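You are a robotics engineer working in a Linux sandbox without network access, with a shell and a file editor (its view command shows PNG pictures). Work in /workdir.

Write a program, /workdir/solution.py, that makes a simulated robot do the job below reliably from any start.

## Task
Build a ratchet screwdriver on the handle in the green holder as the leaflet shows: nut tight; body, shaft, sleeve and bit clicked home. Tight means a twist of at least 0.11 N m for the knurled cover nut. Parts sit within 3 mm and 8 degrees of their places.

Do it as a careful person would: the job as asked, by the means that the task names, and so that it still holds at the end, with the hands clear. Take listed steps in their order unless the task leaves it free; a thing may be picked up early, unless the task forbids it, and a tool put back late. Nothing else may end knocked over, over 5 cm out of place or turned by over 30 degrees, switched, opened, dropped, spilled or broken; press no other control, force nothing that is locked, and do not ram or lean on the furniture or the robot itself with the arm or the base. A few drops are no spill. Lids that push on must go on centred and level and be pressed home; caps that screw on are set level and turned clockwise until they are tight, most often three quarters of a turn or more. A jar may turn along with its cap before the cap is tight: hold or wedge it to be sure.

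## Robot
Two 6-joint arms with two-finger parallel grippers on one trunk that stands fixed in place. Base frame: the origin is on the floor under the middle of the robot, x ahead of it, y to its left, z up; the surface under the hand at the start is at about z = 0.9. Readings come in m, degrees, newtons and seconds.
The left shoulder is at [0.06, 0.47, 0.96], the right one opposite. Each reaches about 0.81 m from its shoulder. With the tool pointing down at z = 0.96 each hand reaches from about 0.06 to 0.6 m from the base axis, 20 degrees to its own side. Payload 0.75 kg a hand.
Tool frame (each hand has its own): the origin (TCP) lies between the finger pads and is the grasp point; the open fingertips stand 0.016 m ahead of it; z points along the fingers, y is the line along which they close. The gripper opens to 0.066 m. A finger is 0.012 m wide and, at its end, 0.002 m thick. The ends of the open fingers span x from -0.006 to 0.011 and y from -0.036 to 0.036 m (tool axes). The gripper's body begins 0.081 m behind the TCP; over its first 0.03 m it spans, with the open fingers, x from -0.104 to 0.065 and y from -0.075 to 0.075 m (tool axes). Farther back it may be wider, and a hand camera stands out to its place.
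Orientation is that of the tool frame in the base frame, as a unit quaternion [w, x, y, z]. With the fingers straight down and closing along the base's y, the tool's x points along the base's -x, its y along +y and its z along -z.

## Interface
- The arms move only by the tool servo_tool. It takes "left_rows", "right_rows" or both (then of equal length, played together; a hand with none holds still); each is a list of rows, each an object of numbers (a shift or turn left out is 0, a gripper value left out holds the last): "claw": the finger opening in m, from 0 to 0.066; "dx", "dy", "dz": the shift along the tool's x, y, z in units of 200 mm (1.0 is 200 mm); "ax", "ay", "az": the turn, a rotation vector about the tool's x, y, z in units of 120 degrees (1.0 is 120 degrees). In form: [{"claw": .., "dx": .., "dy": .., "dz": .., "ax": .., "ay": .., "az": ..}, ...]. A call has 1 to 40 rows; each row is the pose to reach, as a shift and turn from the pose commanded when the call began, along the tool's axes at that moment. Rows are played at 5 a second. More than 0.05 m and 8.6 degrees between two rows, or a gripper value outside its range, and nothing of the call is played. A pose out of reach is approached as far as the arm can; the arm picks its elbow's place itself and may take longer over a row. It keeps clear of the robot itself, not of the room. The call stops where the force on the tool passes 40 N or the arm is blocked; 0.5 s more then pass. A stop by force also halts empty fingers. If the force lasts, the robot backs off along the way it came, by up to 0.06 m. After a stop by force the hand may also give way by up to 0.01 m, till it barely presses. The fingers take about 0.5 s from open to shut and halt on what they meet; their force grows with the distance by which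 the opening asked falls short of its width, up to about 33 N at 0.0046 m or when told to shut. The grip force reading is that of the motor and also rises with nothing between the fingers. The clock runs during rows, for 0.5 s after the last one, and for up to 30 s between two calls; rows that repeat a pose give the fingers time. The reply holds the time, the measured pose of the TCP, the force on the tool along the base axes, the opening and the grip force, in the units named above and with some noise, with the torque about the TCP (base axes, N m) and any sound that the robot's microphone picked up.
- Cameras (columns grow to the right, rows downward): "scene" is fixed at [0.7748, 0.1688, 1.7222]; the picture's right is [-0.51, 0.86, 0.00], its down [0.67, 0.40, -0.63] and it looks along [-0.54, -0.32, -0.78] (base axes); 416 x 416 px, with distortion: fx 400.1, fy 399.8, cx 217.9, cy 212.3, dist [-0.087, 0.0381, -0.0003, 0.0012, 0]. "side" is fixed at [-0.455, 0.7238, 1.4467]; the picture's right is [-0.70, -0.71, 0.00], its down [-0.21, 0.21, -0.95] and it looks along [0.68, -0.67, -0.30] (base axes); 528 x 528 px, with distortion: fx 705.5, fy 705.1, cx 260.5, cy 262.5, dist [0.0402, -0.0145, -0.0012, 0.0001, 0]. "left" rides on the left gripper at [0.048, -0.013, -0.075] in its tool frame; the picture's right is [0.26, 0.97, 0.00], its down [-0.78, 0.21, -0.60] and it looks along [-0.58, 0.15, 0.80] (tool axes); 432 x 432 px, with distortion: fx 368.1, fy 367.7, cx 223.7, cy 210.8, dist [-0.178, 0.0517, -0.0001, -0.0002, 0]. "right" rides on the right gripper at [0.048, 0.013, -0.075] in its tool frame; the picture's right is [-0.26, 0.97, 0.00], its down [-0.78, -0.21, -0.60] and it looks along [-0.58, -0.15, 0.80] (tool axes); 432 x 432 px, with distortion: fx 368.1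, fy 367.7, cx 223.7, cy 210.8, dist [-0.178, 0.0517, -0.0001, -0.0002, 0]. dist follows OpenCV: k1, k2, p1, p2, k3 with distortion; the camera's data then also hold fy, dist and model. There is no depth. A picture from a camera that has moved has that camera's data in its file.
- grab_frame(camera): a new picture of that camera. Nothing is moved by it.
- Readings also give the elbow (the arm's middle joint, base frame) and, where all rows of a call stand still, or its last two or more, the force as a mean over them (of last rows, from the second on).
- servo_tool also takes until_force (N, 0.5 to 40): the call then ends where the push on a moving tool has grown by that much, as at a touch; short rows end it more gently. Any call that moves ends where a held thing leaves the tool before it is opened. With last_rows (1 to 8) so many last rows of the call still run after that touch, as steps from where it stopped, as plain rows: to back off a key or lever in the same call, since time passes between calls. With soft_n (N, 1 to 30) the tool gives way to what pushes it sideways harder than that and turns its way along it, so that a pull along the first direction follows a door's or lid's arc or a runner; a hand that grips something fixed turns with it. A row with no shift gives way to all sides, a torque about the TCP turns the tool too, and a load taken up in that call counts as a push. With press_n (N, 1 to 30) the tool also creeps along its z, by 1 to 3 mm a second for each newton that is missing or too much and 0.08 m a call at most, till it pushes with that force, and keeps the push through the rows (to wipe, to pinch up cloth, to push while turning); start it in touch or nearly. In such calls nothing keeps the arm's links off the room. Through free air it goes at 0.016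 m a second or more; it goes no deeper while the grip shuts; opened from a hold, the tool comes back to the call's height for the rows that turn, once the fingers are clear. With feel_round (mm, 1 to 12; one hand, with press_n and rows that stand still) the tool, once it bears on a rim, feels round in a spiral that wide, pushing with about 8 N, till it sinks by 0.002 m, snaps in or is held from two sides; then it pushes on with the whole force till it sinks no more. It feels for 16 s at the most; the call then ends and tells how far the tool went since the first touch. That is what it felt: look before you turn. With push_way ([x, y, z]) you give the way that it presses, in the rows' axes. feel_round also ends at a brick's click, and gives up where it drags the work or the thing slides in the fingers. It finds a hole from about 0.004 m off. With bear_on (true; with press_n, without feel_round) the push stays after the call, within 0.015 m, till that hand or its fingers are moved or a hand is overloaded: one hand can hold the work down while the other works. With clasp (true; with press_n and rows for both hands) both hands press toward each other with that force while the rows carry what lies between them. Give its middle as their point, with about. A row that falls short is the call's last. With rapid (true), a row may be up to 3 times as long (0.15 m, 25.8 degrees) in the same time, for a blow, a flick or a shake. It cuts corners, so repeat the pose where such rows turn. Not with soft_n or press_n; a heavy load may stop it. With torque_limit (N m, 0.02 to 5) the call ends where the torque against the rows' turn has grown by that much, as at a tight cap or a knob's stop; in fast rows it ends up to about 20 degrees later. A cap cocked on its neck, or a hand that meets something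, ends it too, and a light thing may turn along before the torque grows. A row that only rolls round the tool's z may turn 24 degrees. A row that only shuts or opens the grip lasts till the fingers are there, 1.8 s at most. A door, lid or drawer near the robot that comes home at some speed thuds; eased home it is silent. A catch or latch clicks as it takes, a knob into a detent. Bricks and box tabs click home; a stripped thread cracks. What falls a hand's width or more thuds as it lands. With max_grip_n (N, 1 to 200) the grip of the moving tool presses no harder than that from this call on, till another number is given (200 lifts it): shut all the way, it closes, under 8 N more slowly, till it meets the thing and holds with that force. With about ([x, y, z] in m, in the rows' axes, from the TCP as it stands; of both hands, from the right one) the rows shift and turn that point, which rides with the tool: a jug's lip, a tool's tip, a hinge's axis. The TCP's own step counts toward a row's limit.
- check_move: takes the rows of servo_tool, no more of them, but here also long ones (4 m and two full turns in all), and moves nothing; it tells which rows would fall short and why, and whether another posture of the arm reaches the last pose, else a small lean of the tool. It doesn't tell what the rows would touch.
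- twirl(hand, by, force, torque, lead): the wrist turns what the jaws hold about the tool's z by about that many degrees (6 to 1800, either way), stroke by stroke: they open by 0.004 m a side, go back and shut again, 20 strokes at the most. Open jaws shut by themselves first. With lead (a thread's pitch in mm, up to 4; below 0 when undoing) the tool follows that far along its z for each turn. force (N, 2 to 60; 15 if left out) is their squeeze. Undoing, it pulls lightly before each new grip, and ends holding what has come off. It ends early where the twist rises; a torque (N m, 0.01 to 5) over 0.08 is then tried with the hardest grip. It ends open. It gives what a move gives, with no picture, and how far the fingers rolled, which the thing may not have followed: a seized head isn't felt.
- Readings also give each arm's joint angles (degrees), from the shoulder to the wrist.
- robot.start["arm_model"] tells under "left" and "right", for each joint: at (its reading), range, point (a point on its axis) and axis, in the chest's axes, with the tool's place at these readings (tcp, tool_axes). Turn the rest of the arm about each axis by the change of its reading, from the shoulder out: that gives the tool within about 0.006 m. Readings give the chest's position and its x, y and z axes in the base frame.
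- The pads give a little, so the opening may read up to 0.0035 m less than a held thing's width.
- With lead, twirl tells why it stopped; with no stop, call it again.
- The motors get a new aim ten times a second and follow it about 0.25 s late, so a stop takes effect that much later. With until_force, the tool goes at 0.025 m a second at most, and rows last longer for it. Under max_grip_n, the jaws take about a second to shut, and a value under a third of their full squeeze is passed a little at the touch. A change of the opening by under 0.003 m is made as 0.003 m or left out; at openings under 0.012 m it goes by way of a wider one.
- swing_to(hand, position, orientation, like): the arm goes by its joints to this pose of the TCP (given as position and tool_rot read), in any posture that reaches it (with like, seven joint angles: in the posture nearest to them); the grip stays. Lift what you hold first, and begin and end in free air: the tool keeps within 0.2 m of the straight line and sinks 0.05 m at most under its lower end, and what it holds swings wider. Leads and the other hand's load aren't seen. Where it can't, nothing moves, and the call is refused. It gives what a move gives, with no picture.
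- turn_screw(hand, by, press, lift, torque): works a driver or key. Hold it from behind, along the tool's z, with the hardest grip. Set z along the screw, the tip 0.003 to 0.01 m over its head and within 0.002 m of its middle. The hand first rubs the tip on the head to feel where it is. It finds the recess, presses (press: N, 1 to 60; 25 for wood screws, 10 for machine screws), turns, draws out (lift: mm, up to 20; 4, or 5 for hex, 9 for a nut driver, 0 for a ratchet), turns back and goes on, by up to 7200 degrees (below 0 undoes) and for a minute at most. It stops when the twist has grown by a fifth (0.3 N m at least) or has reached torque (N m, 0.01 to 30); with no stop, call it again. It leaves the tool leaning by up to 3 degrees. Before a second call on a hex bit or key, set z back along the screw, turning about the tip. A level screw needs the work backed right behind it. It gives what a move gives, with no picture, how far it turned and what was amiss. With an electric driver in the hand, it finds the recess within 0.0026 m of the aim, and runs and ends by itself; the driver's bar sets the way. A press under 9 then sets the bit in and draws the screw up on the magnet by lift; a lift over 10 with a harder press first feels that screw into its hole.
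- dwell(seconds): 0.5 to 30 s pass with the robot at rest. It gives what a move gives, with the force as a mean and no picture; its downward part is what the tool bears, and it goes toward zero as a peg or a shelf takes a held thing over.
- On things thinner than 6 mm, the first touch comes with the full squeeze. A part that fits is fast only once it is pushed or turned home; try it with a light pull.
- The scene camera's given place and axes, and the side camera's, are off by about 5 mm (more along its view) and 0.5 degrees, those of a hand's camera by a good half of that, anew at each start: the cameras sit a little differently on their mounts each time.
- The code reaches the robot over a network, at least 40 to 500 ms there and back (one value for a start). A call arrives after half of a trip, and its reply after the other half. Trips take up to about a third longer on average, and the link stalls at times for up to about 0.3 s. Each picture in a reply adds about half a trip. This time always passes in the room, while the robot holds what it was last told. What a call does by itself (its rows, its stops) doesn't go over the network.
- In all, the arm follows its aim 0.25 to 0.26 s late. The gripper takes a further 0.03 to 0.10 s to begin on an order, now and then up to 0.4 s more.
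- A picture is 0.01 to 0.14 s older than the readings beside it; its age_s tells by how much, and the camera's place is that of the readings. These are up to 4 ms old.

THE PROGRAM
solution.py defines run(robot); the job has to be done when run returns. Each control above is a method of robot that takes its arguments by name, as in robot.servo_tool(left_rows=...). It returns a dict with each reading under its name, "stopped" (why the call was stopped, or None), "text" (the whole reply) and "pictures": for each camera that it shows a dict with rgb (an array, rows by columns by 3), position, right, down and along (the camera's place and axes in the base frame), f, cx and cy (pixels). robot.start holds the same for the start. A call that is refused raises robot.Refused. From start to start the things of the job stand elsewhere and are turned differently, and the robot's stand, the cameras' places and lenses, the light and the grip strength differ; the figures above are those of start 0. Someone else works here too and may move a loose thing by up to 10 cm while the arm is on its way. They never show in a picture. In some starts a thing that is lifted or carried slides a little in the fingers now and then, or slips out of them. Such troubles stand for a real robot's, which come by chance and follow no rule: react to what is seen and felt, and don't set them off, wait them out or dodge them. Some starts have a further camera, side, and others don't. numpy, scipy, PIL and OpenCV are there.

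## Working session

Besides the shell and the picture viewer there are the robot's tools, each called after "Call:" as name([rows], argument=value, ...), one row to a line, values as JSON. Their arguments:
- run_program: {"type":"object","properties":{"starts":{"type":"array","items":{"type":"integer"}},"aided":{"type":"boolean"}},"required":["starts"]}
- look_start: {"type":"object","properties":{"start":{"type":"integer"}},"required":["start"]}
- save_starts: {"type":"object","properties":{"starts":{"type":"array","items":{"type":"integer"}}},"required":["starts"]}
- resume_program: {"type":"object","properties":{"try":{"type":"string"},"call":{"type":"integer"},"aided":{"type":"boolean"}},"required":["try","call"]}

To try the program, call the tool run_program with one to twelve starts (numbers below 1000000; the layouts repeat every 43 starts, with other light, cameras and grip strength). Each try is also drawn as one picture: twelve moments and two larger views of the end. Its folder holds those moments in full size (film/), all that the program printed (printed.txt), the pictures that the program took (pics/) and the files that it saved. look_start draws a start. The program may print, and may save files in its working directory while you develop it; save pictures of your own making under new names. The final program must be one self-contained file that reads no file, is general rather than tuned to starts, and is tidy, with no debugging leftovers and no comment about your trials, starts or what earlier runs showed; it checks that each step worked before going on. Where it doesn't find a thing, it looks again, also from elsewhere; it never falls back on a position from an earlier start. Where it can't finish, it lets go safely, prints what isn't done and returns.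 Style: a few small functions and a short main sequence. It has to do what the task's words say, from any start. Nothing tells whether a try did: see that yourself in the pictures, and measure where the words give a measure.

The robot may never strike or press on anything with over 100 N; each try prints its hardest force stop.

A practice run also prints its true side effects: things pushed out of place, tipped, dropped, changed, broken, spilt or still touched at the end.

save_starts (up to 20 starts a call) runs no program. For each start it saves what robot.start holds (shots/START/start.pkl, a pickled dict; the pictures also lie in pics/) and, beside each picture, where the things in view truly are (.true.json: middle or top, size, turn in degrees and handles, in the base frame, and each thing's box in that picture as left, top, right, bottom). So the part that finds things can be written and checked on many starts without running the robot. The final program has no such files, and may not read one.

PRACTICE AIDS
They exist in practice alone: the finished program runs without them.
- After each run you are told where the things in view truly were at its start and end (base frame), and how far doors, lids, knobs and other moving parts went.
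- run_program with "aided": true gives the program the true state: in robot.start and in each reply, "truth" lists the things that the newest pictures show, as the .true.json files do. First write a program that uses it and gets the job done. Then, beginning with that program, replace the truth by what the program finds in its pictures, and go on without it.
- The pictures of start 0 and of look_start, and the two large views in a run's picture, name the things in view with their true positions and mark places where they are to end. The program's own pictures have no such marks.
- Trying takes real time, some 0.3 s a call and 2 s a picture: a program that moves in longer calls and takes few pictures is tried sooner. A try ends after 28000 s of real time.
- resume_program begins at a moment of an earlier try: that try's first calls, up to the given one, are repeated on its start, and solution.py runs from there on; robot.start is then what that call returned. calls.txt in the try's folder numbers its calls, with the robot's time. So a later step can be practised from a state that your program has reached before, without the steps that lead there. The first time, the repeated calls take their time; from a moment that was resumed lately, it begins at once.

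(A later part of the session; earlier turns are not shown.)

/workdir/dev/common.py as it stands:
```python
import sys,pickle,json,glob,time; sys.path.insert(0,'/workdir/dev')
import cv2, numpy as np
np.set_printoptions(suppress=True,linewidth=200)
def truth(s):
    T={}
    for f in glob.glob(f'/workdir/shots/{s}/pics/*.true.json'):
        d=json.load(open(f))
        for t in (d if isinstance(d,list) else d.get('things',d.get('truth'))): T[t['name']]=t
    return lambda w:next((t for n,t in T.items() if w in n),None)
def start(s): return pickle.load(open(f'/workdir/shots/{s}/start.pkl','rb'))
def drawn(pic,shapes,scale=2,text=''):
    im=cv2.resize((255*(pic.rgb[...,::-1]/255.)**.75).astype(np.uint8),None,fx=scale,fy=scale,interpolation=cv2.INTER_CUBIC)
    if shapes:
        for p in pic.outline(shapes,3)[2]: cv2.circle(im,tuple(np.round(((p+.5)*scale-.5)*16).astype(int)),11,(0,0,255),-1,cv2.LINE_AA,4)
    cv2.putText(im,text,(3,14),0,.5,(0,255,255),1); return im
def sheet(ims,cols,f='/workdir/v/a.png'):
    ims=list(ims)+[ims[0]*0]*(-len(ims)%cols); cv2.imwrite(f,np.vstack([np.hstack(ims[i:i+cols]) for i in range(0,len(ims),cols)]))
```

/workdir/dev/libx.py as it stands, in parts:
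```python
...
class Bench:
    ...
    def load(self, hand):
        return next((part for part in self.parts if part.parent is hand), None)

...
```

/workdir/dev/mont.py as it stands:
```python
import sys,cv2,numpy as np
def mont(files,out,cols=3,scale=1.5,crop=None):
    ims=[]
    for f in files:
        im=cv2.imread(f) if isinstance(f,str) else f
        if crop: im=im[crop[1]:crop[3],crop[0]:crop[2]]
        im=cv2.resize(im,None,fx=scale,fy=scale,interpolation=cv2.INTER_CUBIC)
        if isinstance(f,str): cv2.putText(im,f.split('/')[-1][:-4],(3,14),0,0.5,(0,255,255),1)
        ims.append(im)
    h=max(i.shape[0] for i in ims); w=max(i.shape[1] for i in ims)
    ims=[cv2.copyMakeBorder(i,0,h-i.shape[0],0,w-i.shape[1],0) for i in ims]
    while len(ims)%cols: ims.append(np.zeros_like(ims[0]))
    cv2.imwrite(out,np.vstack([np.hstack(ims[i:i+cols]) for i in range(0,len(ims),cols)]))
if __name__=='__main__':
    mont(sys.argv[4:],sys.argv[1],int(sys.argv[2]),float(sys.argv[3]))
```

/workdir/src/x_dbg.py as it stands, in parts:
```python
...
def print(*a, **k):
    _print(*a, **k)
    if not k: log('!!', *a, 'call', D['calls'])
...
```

```bash
cd /workdir/runs; grep -n "(\[0.4[678][0-9]*, -0.0[234]" 033_start5/log.txt | head -12 | cut -c1-150; grep -n "^!!\|found\|plan bit" 033_start5/log.txt | cut -c1-170 | head; awk '/^MOUNT bit/{f=1} f' 033_start5/log.txt | grep -v "sight\|board:\|stops so far: ., the hardest at 4. N$" | head -52 | tail -40 | cut -c1-175
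```

```text
10:   sight 9 0.64 0.67 0.38 0.36 0.30 0.41 ([0.467, -0.038, 0.903], np.float64(0.0), 7) 3s
16:   sight 15 0.55 0.62 0.49 0.37 0.31 0.46 ([0.466, -0.038, 0.903], np.float64(0.0), 9) 4s
22:   sight 21 0.50 0.42 0.36 0.46 0.41 0.38 ([0.466, -0.038, 0.903], np.float64(0.0), 8) 2s
70:   sight 69 0.56 0.56 0.52 0.38 0.42 0.45 ([0.466, -0.037, 0.903], np.float64(0.0), 8) 3s
76:   sight 75 0.32 0.25 0.28 0.24 0.26 0.28 ([0.489, -0.033, 0.903], np.float64(0.0), 150) 4s
88:   sight 87 0.56 0.39 0.38 0.45 0.36 0.33 ([0.467, -0.037, 0.903], np.float64(0.0), 8) 3s
106:   sight 105 0.39 0.28 0.37 0.46 0.49 0.36 ([0.465, -0.036, 0.903], np.float64(0.0), 10) 1s
112:   sight 111 0.57 0.55 0.41 0.47 0.44 0.37 ([0.466, -0.037, 0.903], np.float64(0.0), 8) 2s
118:   sight 117 0.63 0.58 0.39 0.50 0.56 0.56 ([0.467, -0.038, 0.903], np.float64(0.0), 6) 1s
133:   sight 129 0.53 0.62 0.44 0.37 0.33 0.52 ([0.466, -0.038, 0.903], np.float64(0.0), 10) 1s
145:   sight 141 0.14 0.17 0.14 0.13 0.13 0.12 ([0.484, -0.02, 0.903], np.float64(0.0), -51) 1s
157:   sight 153 0.55 0.59 0.59 0.53 0.37 0.30 ([0.467, -0.037, 0.903], np.float64(0.0), 9) 2s
123:!! the bit is not to be seen call 69
206: found [ 0.467 -0.037  0.903] T [0.478, -0.034] y95 t90 z0.9
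207: plan bit left cost 154 lean 35 35 w17 to table [0.327, -0.048, 0.903] [-55, 45, 55, 19, 50, -34] [-64, 29, 83, 9, 34, -15] 11s
208: plan bit right cost 122 lean 15 15 w13 to table [0.332, -0.042, 0.903] [48, 46, 47, -6, 74, 25] [62, 34, 68, -15, 82, 107] 12s
212:!! the fingers have missed the bit call 135
241: found [ 0.467 -0.043  0.903] T [0.477, -0.035] y114 t90 z0.898
242: plan bit right cost 111 lean -10 -10 w8 to table [0.333, -0.043, 0.903] [47, 48, 42, -4, 81, -156] [60, 36, 64, -9, 85, -59] 16s
475: plan bit right cost 42 lean 10 -80 w8 to sleeve [0.421, -0.124, 1.12] [53, 29, 76, 10, 71, -71] [19, 28, 67, 79, 99, 82] 0s
508:!! stopped in row 8 (right hand): the force on the tool passed its limit at 40 N (the readings are from after the stop); the commanded pose is now the measured one ca
541:!! stopped in row 6 (right hand): the force on the tool passed its limit at 42 N (the readings are from after the stop); the commanded pose is now the measured one ca
   look 352 r d1.1 [0.1 -0.2 -0.3 -0.1 0.0 0.1] 0.85 sleeve:0.82 bit:0.72 [0.1 -0.0 0.1 0.1 0.7 0.0] T [0.424, -0.161] y-89 t3 z1.15
   look 353 r d1.1 [-0.3 0.1 0.2 0.1 0.1 -0.0] 0.85 sleeve:-1.00 bit:0.68 [0.1 -0.0 0.1 0.0 0.3 0.0] T [0.422, -0.121] y-89 t4 z1.14
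     enter [0.0 -0.0 -1.8 -0.7 0.8 0.5] F[-1.8, -1.0, 0.0] w5.9 4
     sink [-0.2 1.6 2.3 1.2 -0.0 -0.2] F[2.0, 0.9, 6.7] w5.9 3
   peep [0.0 -40.0]
   look 354 r d1.0 [0.2 -0.1 -0.2 -0.1 -0.1 -0.0] 0.85 sleeve:0.81 bit:0.70 [0.0 -0.0 0.1 0.2 0.3 0.1] T [0.426, -0.16] y-90 t4 z1.149
   look 355 r d1.7 [-0.7 -0.0 -0.0 -0.1 0.0 0.0] 0.82 sleeve:-1.00 bit:0.69 [0.1 -0.0 0.1 0.0 0.4 -0.0] T [0.422, -0.121] y-83 t4 z1.141
     enter [0.9 0.2 -1.3 -0.1 -0.3 -0.0] F[2.2, 0.7, 1.5] w5.9 6
     sink [-1.5 1.0 3.1 1.6 0.1 0.1] F[5.5, 1.5, 7.1] w5.9 3
   peep [24.0 -24.0]
   look 356 r d0.9 [0.1 0.1 0.1 0.1 0.0 -0.1] 0.88 sleeve:-1.00 bit:0.76 [0.1 -0.0 -0.2 0.3 -0.4 -0.1] T [0.447, -0.145] y-90 t5 z1.15
   look 357 r d2.4 [0.8 0.3 0.6 0.2 -0.0 -0.1] 0.87 sleeve:-1.00 bit:0.75 [0.0 0.0 -0.0 0.1 -0.0 -0.0] T [0.424, -0.121] y-96 t4 z1.143
     enter [0.9 0.4 -2.3 -0.4 0.2 -0.1] F[2.5, 1.7, 2.7] w5.9 7
     sink [-0.1 0.3 0.1 0.1 -0.1 0.1] F[7.3, 2.2, 3.1] w5.9 1
  release [-1.3 0.0 8.6 0.1 -0.1 -5.9] F[7.3, 2.2, 3.1] w5.9
     < 916  heard: thud, thud, thud, thud
   look 358 r d0.7 [-0.1 -0.1 0.1 0.0 0.1 0.1] 0.84  bit:0.58 [0.2 0.1 -3.7 -0.1 0.5 0.1] T [0.363, -0.018] y-146 t90 z0.9
   look 359 r d4.0 [0.1 3.0 5.6 1.2 -0.4 0.4] 0.63/0.64  bit:0.38 [-0.1 0.3 2.8 -0.0 0.1 -0.6] T [0.363, -0.018] y-146 t90 z0.9
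   look 360 r d1.0 [0.2 0.1 -0.1 0.1 -0.1 0.1] 0.67/0.71  bit:0.37 [0.0 -0.2 -3.1 -0.3 -0.2 -0.7] T [0.363, -0.018] y-146 t90 z0.9
     press 12 F[-1.6, 0.2, 0.6] w0.0 2
     press 18 F[0.1, 1.5, 4.4] w0.0 2
     < 937 stopped in row 8 (right hand): the force on the tool passed its limit at 40 N (the readings are from after the stop); the commanded pose is now the measured one sto
!! stopped in row 8 (right hand): the force on the tool passed its limit at 40 N (the readings are from after the stop); the commanded pose is now the measured one call 937
 recover [None, None] [0.0, 16.5]
MOUNT bit call 940 clock 2149.4 real 1733
   look 361 r d1.4 [-3.4 -2.5 -16.9 0.2 2.0 -0.1] 0.22/0.47  bit:0.52 [0.1 -0.1 0.8 0.2 0.1 0.3] T [0.363, -0.018] y-146 t90 z0.9
   look 362 r d0.9 [0.0 0.0 0.0 0.0 0.0 0.0] 0.25/0.26  bit:0.36 [0.0 0.0 0.0 0.0 0.0 0.0] T [0.363, -0.018] y-146 t90 z0.9
   look 363 r d1.3 [2.9 1.8 17.8 0.5 -1.2 0.5] 0.15/0.52  bit:0.38 [0.0 0.1 -0.2 -0.4 -0.1 -1.4] T [0.363, -0.018] y-146 t90 z0.9
     press 12 F[0.6, -1.2, 0.3] w0.0 2
     press 18 F[-0.2, 0.2, 0.7] w0.0 2
     press 23 F[-0.1, -2.6, 1.1] w0.0 2
     < 964 stopped in row 6 (right hand): the force on the tool passed its limit at 42 N (the readings are from after the stop); the commanded pose is now the measured one sto
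!! stopped in row 6 (right hand): the force on the tool passed its limit at 42 N (the readings are from after the stop); the commanded pose is now the measured one call 964
 recover [None, None] [0.0, 16.5]
MOUNT bit call 967 clock 2194.4 real 1757
 plan bit right cost 63 lean 34 35 w6 to sleeve [0.42, -0.12, 1.12] [42, 7, 71, 7, 68, -15] [41, 7, 72, 9, 68, -18] 1s
   look 364 r d3.2 [-2.2 1.7 -2.1 -1.1 -1.3 -1.6] 0.67/0.66  bit:0.19 [0.5 -0.8 -0.0 0.5 0.4 -0.3] T [0.363, -0.018] y-146 t90 z0.9
!! the bit is not where it was call 969
 recover [None, None] [21.6, 16.5]
MOUNT bit call 972 clock 2204.9 real 1763
```

```bash
cd /workdir; python dev/mont.py v/a.png 4 0.5 runs/033_start5/{009,015,021,117}*.jpg runs/033_start6/{095,099}*.jpg runs/033_start14/09{6,7}*.jpg; cat dev/fd.py dev/yw.py dev/pl.py | cut -c1-200
```

```text
from rt import *
ims=[]
for run,s,ns in (('031_start4',4,(7,9,11,13,15,17,19,128,130,132,134,136)),('031_start7',7,(7,9))):
    S={e[0]:e for e in pickle.load(open(f'/workdir/runs/{run}/shots.pkl','rb'))}
    for n in ns:
        b=load(run,'body' if n<100 else 'bit'); part=b.parts[-1]; part.known=False
        _,side,data,old,mnt,w=S[n]; h=b.right if side=='right' else b.left
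        h.angles=lambda:joints(side,old); h.offsets=np.zeros(6); h.checked=None; h.width=lambda:w
        pic=Picture(data); look(b,h,b.board,picture=pic); tool=h.pose(); cam=tool@h.mount; others=b.known()
        spots=b.ground(grid((0.2,0.62),(-0.5,0.42),3)); seen=Obstacles(others).seen(h,tool,spots+[0,0,.003]); spots=spots[seen]
        masks=[(t.shape.mask(),t.pose()) for t in others if t is not b.board]+h.fingers(tool,66)
        pic.cover([(sh,inv(cam)@p) for sh,p in masks]); att=[p@lying(part) for p in turned(np.eye(4),10)]+[spin(z=y) for y in (0,15,30,45)]
        t0=time.time(); res=[]; T=np.array(truth(s)('head bit')['centre'])
        for sp in specks(pic,inv(cam),spots,25):
            near=(sp+grid((-.012,.0121),(-.012,.0121),2,0)); sc,pose=sight(pic,cam,np.repeat([1,.2],3),[(part.shape,np.eye(4))],att,near,2,masks)
            d=distinctness(pic,apply(inv(cam)@pose,part.shape.skin)); res.append((sc,d,np.linalg.norm((pose@shift(z=12))[:3,3]-T)*1e3,pose))
        print(s,n,len(spots),'vis' if np.linalg.norm(spots-T,axis=1).min(initial=1)<.005 else '   ',' | '.join('%.2f %.2f %3.0f'%r[:3] for r in res),'%.1fs'%(time.time()-t0))
        ims.append(drawn(pic,[(part.shape,inv(cam)@r[3]) for r in res],1,str(n)))
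sheet(ims,5)
from rt import *
def setup(run,st,n):
    S={e[0]:e for e in pickle.load(open(f'/workdir/runs/{run}/shots.pkl','rb'))}
    b=load(run,st); _,side,data,old,mnt,w=S[n]; h=b.right if side=='right' else b.left
    h.angles=lambda:joints(side,old); h.offsets=np.zeros(6); h.checked=h.angles()+.2; h.width=lambda:w
    return b,h,Picture(data)
if __name__=='__main__':
  for run,st,name,ns in (('031_start7','bit','sleeve',(113,114,115,116)),('031_start7','collar','gear',(68,)),('031_start7','bush','body',(24,))):
    for n in ns:
        b,h,pic=setup(run,st,n); part=[p for p in b.parts if p.name==name][0]; b.parts[-1].known=False
        look(b,h,part,{part:SEATED},pic); h.checked=h.angles(); start_=part.local; out=[]
        for yaw in range(-30,30,5) if name!='body' else range(-90,90,15):
            part.local=start_@spin(z=yaw); m=look(b,h,part,{part:SEATED*[.3,.3,.1,.3,.3,2]},pic)
            out.append('%.0f:%.3f'%(azimuth(part.pose()[:,0]),m[part]))
        print(name,n,*out)
from common import *; from libx import *
import types
Hand.mount_error=lambda s:np.zeros(6)
LAY=pickle.load(open('lay.pkl','rb'))
for s in (24,37):
    G=pickle.load(open(f'/workdir/runs/029_start{s}/g.pkl','rb')); T={t['name']:t for g in G for t in g[5]}
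    B=T['beige parts board']; LAY[s]['board']=frame([*B['centre'][:2],.925])@spin(z=B['yaw']+90); b=T.get('new cross-head bit'); LAY[s]['bit']=b and (b['centre'],b['yaw'])
LAY[34]['holder']=frame([.423,-.12,.9]); LAY[34]['leaflet']=frame([.63,-.2,.9])
ST=start(0)
def make(s):
    L=LAY[s]; b=Bench(types.SimpleNamespace(start=ST)); b.board.local,b.holder.local,b.leaflet.local=L['board'],L['holder'],L['leaflet']
    for t in b.things: t.known=True
    return b
def desc(m,src):
    lean=lambda t:np.arccos(-t[2,2])/DEG*np.sign(-t[2,0])
    return f"{m.hand.side[0].upper()}{m.cost:.0f}/{lean(src@m.grasp):.0f}"+(f">{lean(m.target@m.grasp):.0f}" if src[2,2]<.7 else '')+('' if m.place.mouth else 'b' if m.place.parent else 't')+('E' if m
def chain(b,p):
    out=[]
    for k in range(4):
        try: m=next_move(b,p)
        except Mishap: out.append('NONE'); break
        out.append(desc(m,p.pose())); p.put(m.place.parent,m.target)
        if p.parent is b.host(p): break
    p.parent,p.local=b.host(p),shift(*p.kind.seat)
    return ','.join(out)
def early(b):
    p=b.parts[-1]
    try:
        m=next_move(b.finished(p),p)
        if m.cost<120: return 'late'
    except Mishap: pass
    try: m=next_move(b,p,b.finished(p))
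    except Mishap: return 'NONE'
    d=desc(m,p.pose())
    if not m.place.mouth: p.put(m.place.parent,m.target)
    return d
def setbit(b,s,flip):
    c,y=LAY[s]['bit']; b.parts[-1].put(None,frame([*c[:2],.9])@spin(z=y-90+flip)@lying(b.parts[-1]))
if __name__=='__main__':
  for s in map(int,sys.argv[1:]):
    if LAY[s]['board'] is None or LAY[s]['bit'] is None: continue
    b=make(s); t0=time.time(); setbit(b,s,180); e=[early(b)]; setbit(b,s,0); e+=[early(b)]; line=[chain(b,p) for p in b.parts]+e
    print(s,' '.join(line[:10]),'|',*line[10:],'%.0fs'%(time.time()-t0),flush=True)
```

View /workdir/v/a.png

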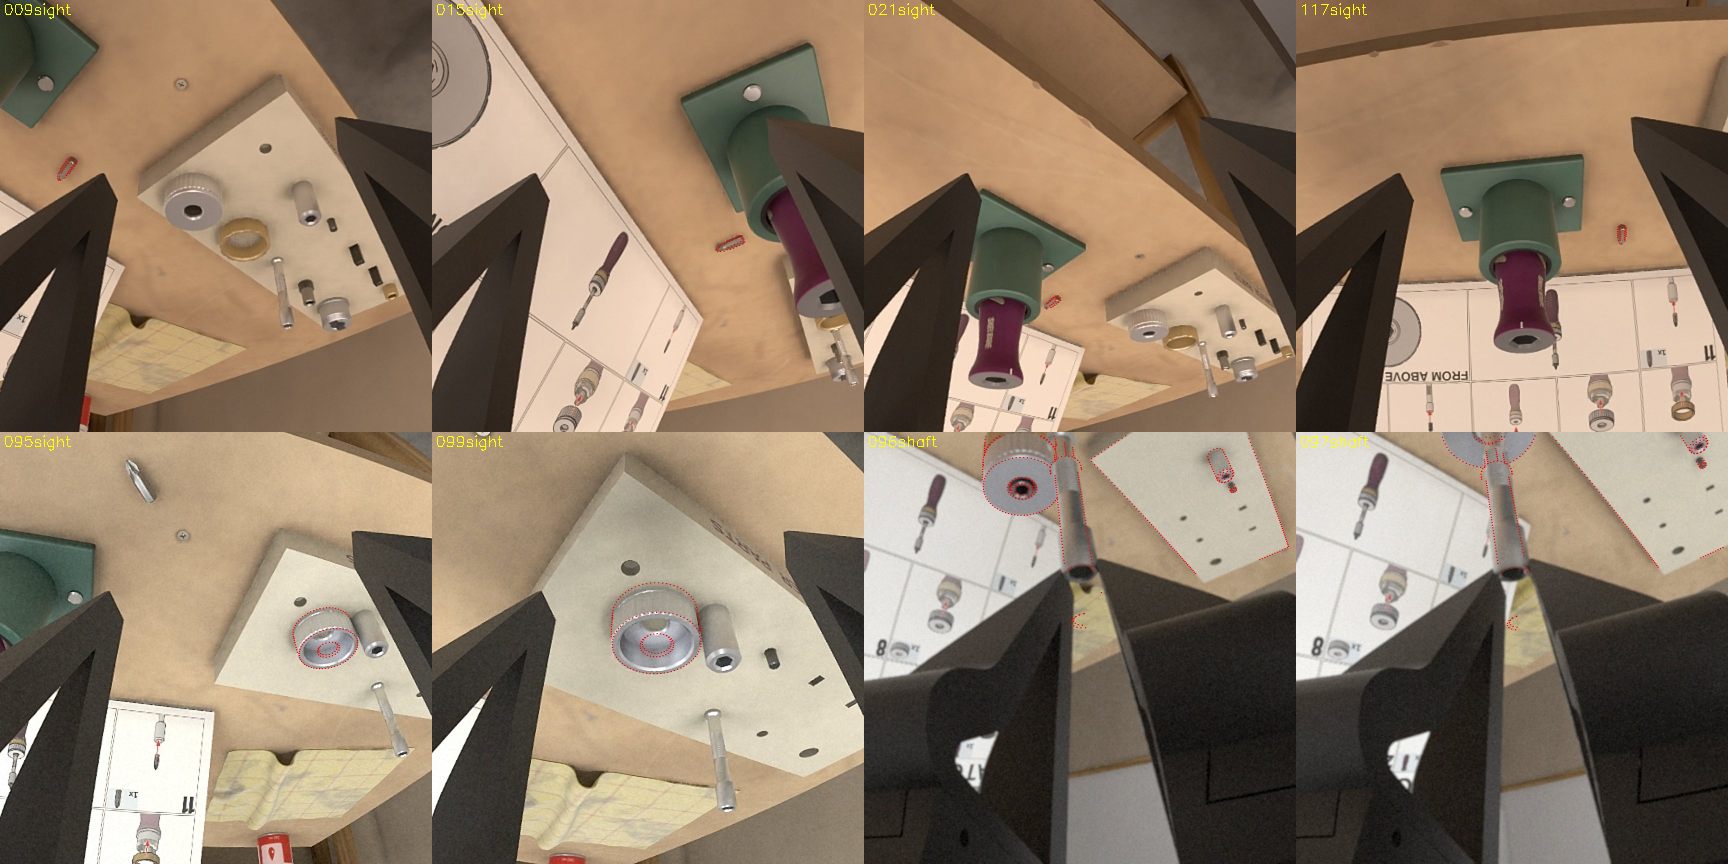

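```bash
cd /workdir/runs; for s in 0 1 5 11 12; do grep -E "^DONE (body|gear|shaft|sleeve|bit)" 033_start$s/log.txt | sed 's/DONE //; s/T \[[^]]*\]//' | tr '\n' ';'; echo; done; ls 033_start0 | grep -v jpg | tr '\n' ' '; cat ../dev/common.py; cp -r ../src ../old/src4
```

```text
body yaw 0  y-90 t0 z0.995;gear yaw -0  y-91 t0 z1.022;shaft yaw -0  y-93 t0 z1.041;sleeve yaw -0  y-90 t0 z1.103;bit yaw 119  y-150 t0 z1.12;
body yaw -1  y-90 t0 z0.995;gear yaw -0  y-92 t0 z1.022;shaft yaw -1  y-93 t0 z1.041;sleeve yaw -1  y-92 t0 z1.103;bit yaw 1  y91 t2 z1.12;
body yaw 0  y-90 t0 z0.995;gear yaw 1  y-90 t0 z1.022;shaft yaw 0  y-91 t0 z1.041;sleeve yaw -0  y-92 t0 z1.103;
body yaw -1  y-90 t0 z0.995;gear yaw -0  y-90 t0 z1.022;shaft yaw -2  y-92 t0 z1.041;sleeve yaw -2  y-91 t0 z1.103;
body yaw -0  y-90 t0 z0.995;gear yaw -1  y-91 t0 z1.022;shaft yaw -0  y-92 t0 z1.041;sleeve yaw -60  y-151 t0 z1.103;
calls.txt film film.png log.txt pics printed.txt shots.pkl solution.py state_bit.pkl state_body.pkl state_bush.pkl state_collar.pkl state_gear.pkl state_magnet.pkl state_nut.pkl state_pawl1.pkl state_pawl2.pkl state_shaft.pkl state_sleeve.pkl import sys,pickle,json,glob,time; sys.path.insert(0,'/workdir/dev')
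import cv2, numpy as np
np.set_printoptions(suppress=True,linewidth=200)
def truth(s):
    T={}
    for f in glob.glob(f'/workdir/shots/{s}/pics/*.true.json'):
        d=json.load(open(f))
        for t in (d if isinstance(d,list) else d.get('things',d.get('truth'))): T[t['name']]=t
    return lambda w:next((t for n,t in T.items() if w in n),None)
def start(s): return pickle.load(open(f'/workdir/shots/{s}/start.pkl','rb'))
def drawn(pic,shapes,scale=2,text=''):
    im=cv2.resize((255*(pic.rgb[...,::-1]/255.)**.75).astype(np.uint8),None,fx=scale,fy=scale,interpolation=cv2.INTER_CUBIC)
    if shapes:
        for p in pic.outline(shapes,3)[2]: cv2.circle(im,tuple(np.round(((p+.5)*scale-.5)*16).astype(int)),11,(0,0,255),-1,cv2.LINE_AA,4)
    cv2.putText(im,text,(3,14),0,.5,(0,255,255),1); return im
def sheet(ims,cols,f='/workdir/v/a.png'):
    ims=list(ims)+[ims[0]*0]*(-len(ims)%cols); cv2.imwrite(f,np.vstack([np.hstack(ims[i:i+cols]) for i in range(0,len(ims),cols)]))
```

```bash
cd /workdir; python - <<'E'
import json
d=json.load(open('shots/4/pics/000_scene.true.json'))
for t in (d if isinstance(d,list) else d.get('things',d.get('truth'))): print({k:v for k,v in t.items() if k not in('box',)})
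E
for s in 3 5 8 14; do grep -o "board:[-0-9.]* T \[.*" runs/033_start$s/log.txt | sed 's/.* T //' | uniq -c; done; cat runs/033_start3/printed.txt | tail -5 | cut -c1-300
```

```text
{'name': 'small bronze bush', 'centre': [0.333, 0.174, 0.931], 'size': [0.014, 0.014, 0.012], 'yaw': -81.0, 'tilt': 0, 'foot_top_z': [0.925, 0.937]}
{'name': 'steel pawl', 'centre': [0.341, 0.13, 0.929], 'size': [0.005, 0.008, 0.027], 'yaw': -81.0, 'tilt': 0, 'foot_top_z': [0.916, 0.943]}
{'name': 'steel pawl', 'centre': [0.348, 0.085, 0.929], 'size': [0.005, 0.008, 0.027], 'yaw': -81.0, 'tilt': 0, 'foot_top_z': [0.916, 0.943]}
{'name': 'ratchet gear', 'centre': [0.404, 0.115, 0.932], 'size': [0.014, 0.014, 0.031], 'yaw': -81.0, 'tilt': 0, 'foot_top_z': [0.916, 0.947]}
{'name': 'fluted selector collar', 'centre': [0.42, 0.018, 0.932], 'size': [0.039, 0.039, 0.013], 'yaw': -81.0, 'tilt': 0, 'foot_top_z': [0.925, 0.938]}
{'name': 'rod magnet', 'centre': [0.355, 0.041, 0.928], 'size': [0.006, 0.006, 0.014], 'yaw': -81.0, 'tilt': 0, 'foot_top_z': [0.921, 0.935]}
{'name': 'ratchet body', 'centre': [0.394, 0.174, 0.927], 'size': [0.035, 0.035, 0.044], 'yaw': -81.0, 'tilt': 0, 'foot_top_z': [0.905, 0.949]}
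{'name': 'knurled cover nut', 'centre': [0.429, -0.039, 0.934], 'size': [0.039, 0.039, 0.018], 'yaw': -81.0, 'tilt': 0, 'foot_top_z': [0.925, 0.943]}
{'name': 'screwdriver shaft', 'centre': [0.412, 0.065, 0.95], 'size': [0.011, 0.011, 0.074], 'yaw': -81.0, 'tilt': 0, 'foot_top_z': [0.913, 0.987]}
{'name': 'bit holder sleeve', 'centre': [0.363, -0.004, 0.94], 'size': [0.015, 0.015, 0.03], 'yaw': -81.0, 'tilt': 0, 'foot_top_z': [0.925, 0.955]}
{'name': 'new cross-head bit', 'centre': [0.322, -0.124, 0.903], 'size': [0.007, 0.006, 0.025], 'yaw': 84.0, 'tilt': 90, 'foot_top_z': [0.9, 0.906]}
{'name': 'deep nineteen millimetre socket', 'centre': [0.374, -0.631, 0.938], 'size': [0.026, 0.026, 0.077], 'yaw': -99.0, 'tilt': 0, 'foot_top_z': [0.9, 0.977]}
{'name': 'beige parts board', 'centre': [0.381, 0.07, 0.912], 'size': [0.28, 0.124, 0.025], 'yaw': -81.0, 'tilt': 0, 'foot_top_z': [0.9, 0.925]}
{'name': 'deep twenty-four millimetre socket', 'centre': [0.449, -0.631, 0.938], 'size': [0.032, 0.032, 0.077], 'yaw': -79.0, 'tilt': 0, 'foot_top_z': [0.9, 0.977]}
{'name': 'short twelve millimetre socket', 'centre': [0.313, -0.689, 0.919], 'size': [0.022, 0.022, 0.038], 'yaw': -96.0, 'tilt': 0, 'foot_top_z': [0.9, 0.938]}
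{'name': 'bare screwdriver handle', 'centre': [0.373, -0.22, 0.962], 'size': [0.034, 0.034, 0.107], 'yaw': -90.0, 'tilt': 0, 'foot_top_z': [0.908, 1.015]}
     50 [0.362, 0.095] y-90 t0 z0.9
     32 [0.387, 0.152] y-92 t0 z0.9
     10 [0.446, 0.12] y-87 t0 z0.9
     12 [0.404, 0.024] y-97 t0 z0.9
the collar is not to be seen
the collar is not to be seen
the collar is not to be seen
the collar is not to be seen
Not done: collar, nut, shaft, magnet, sleeve, bit
```

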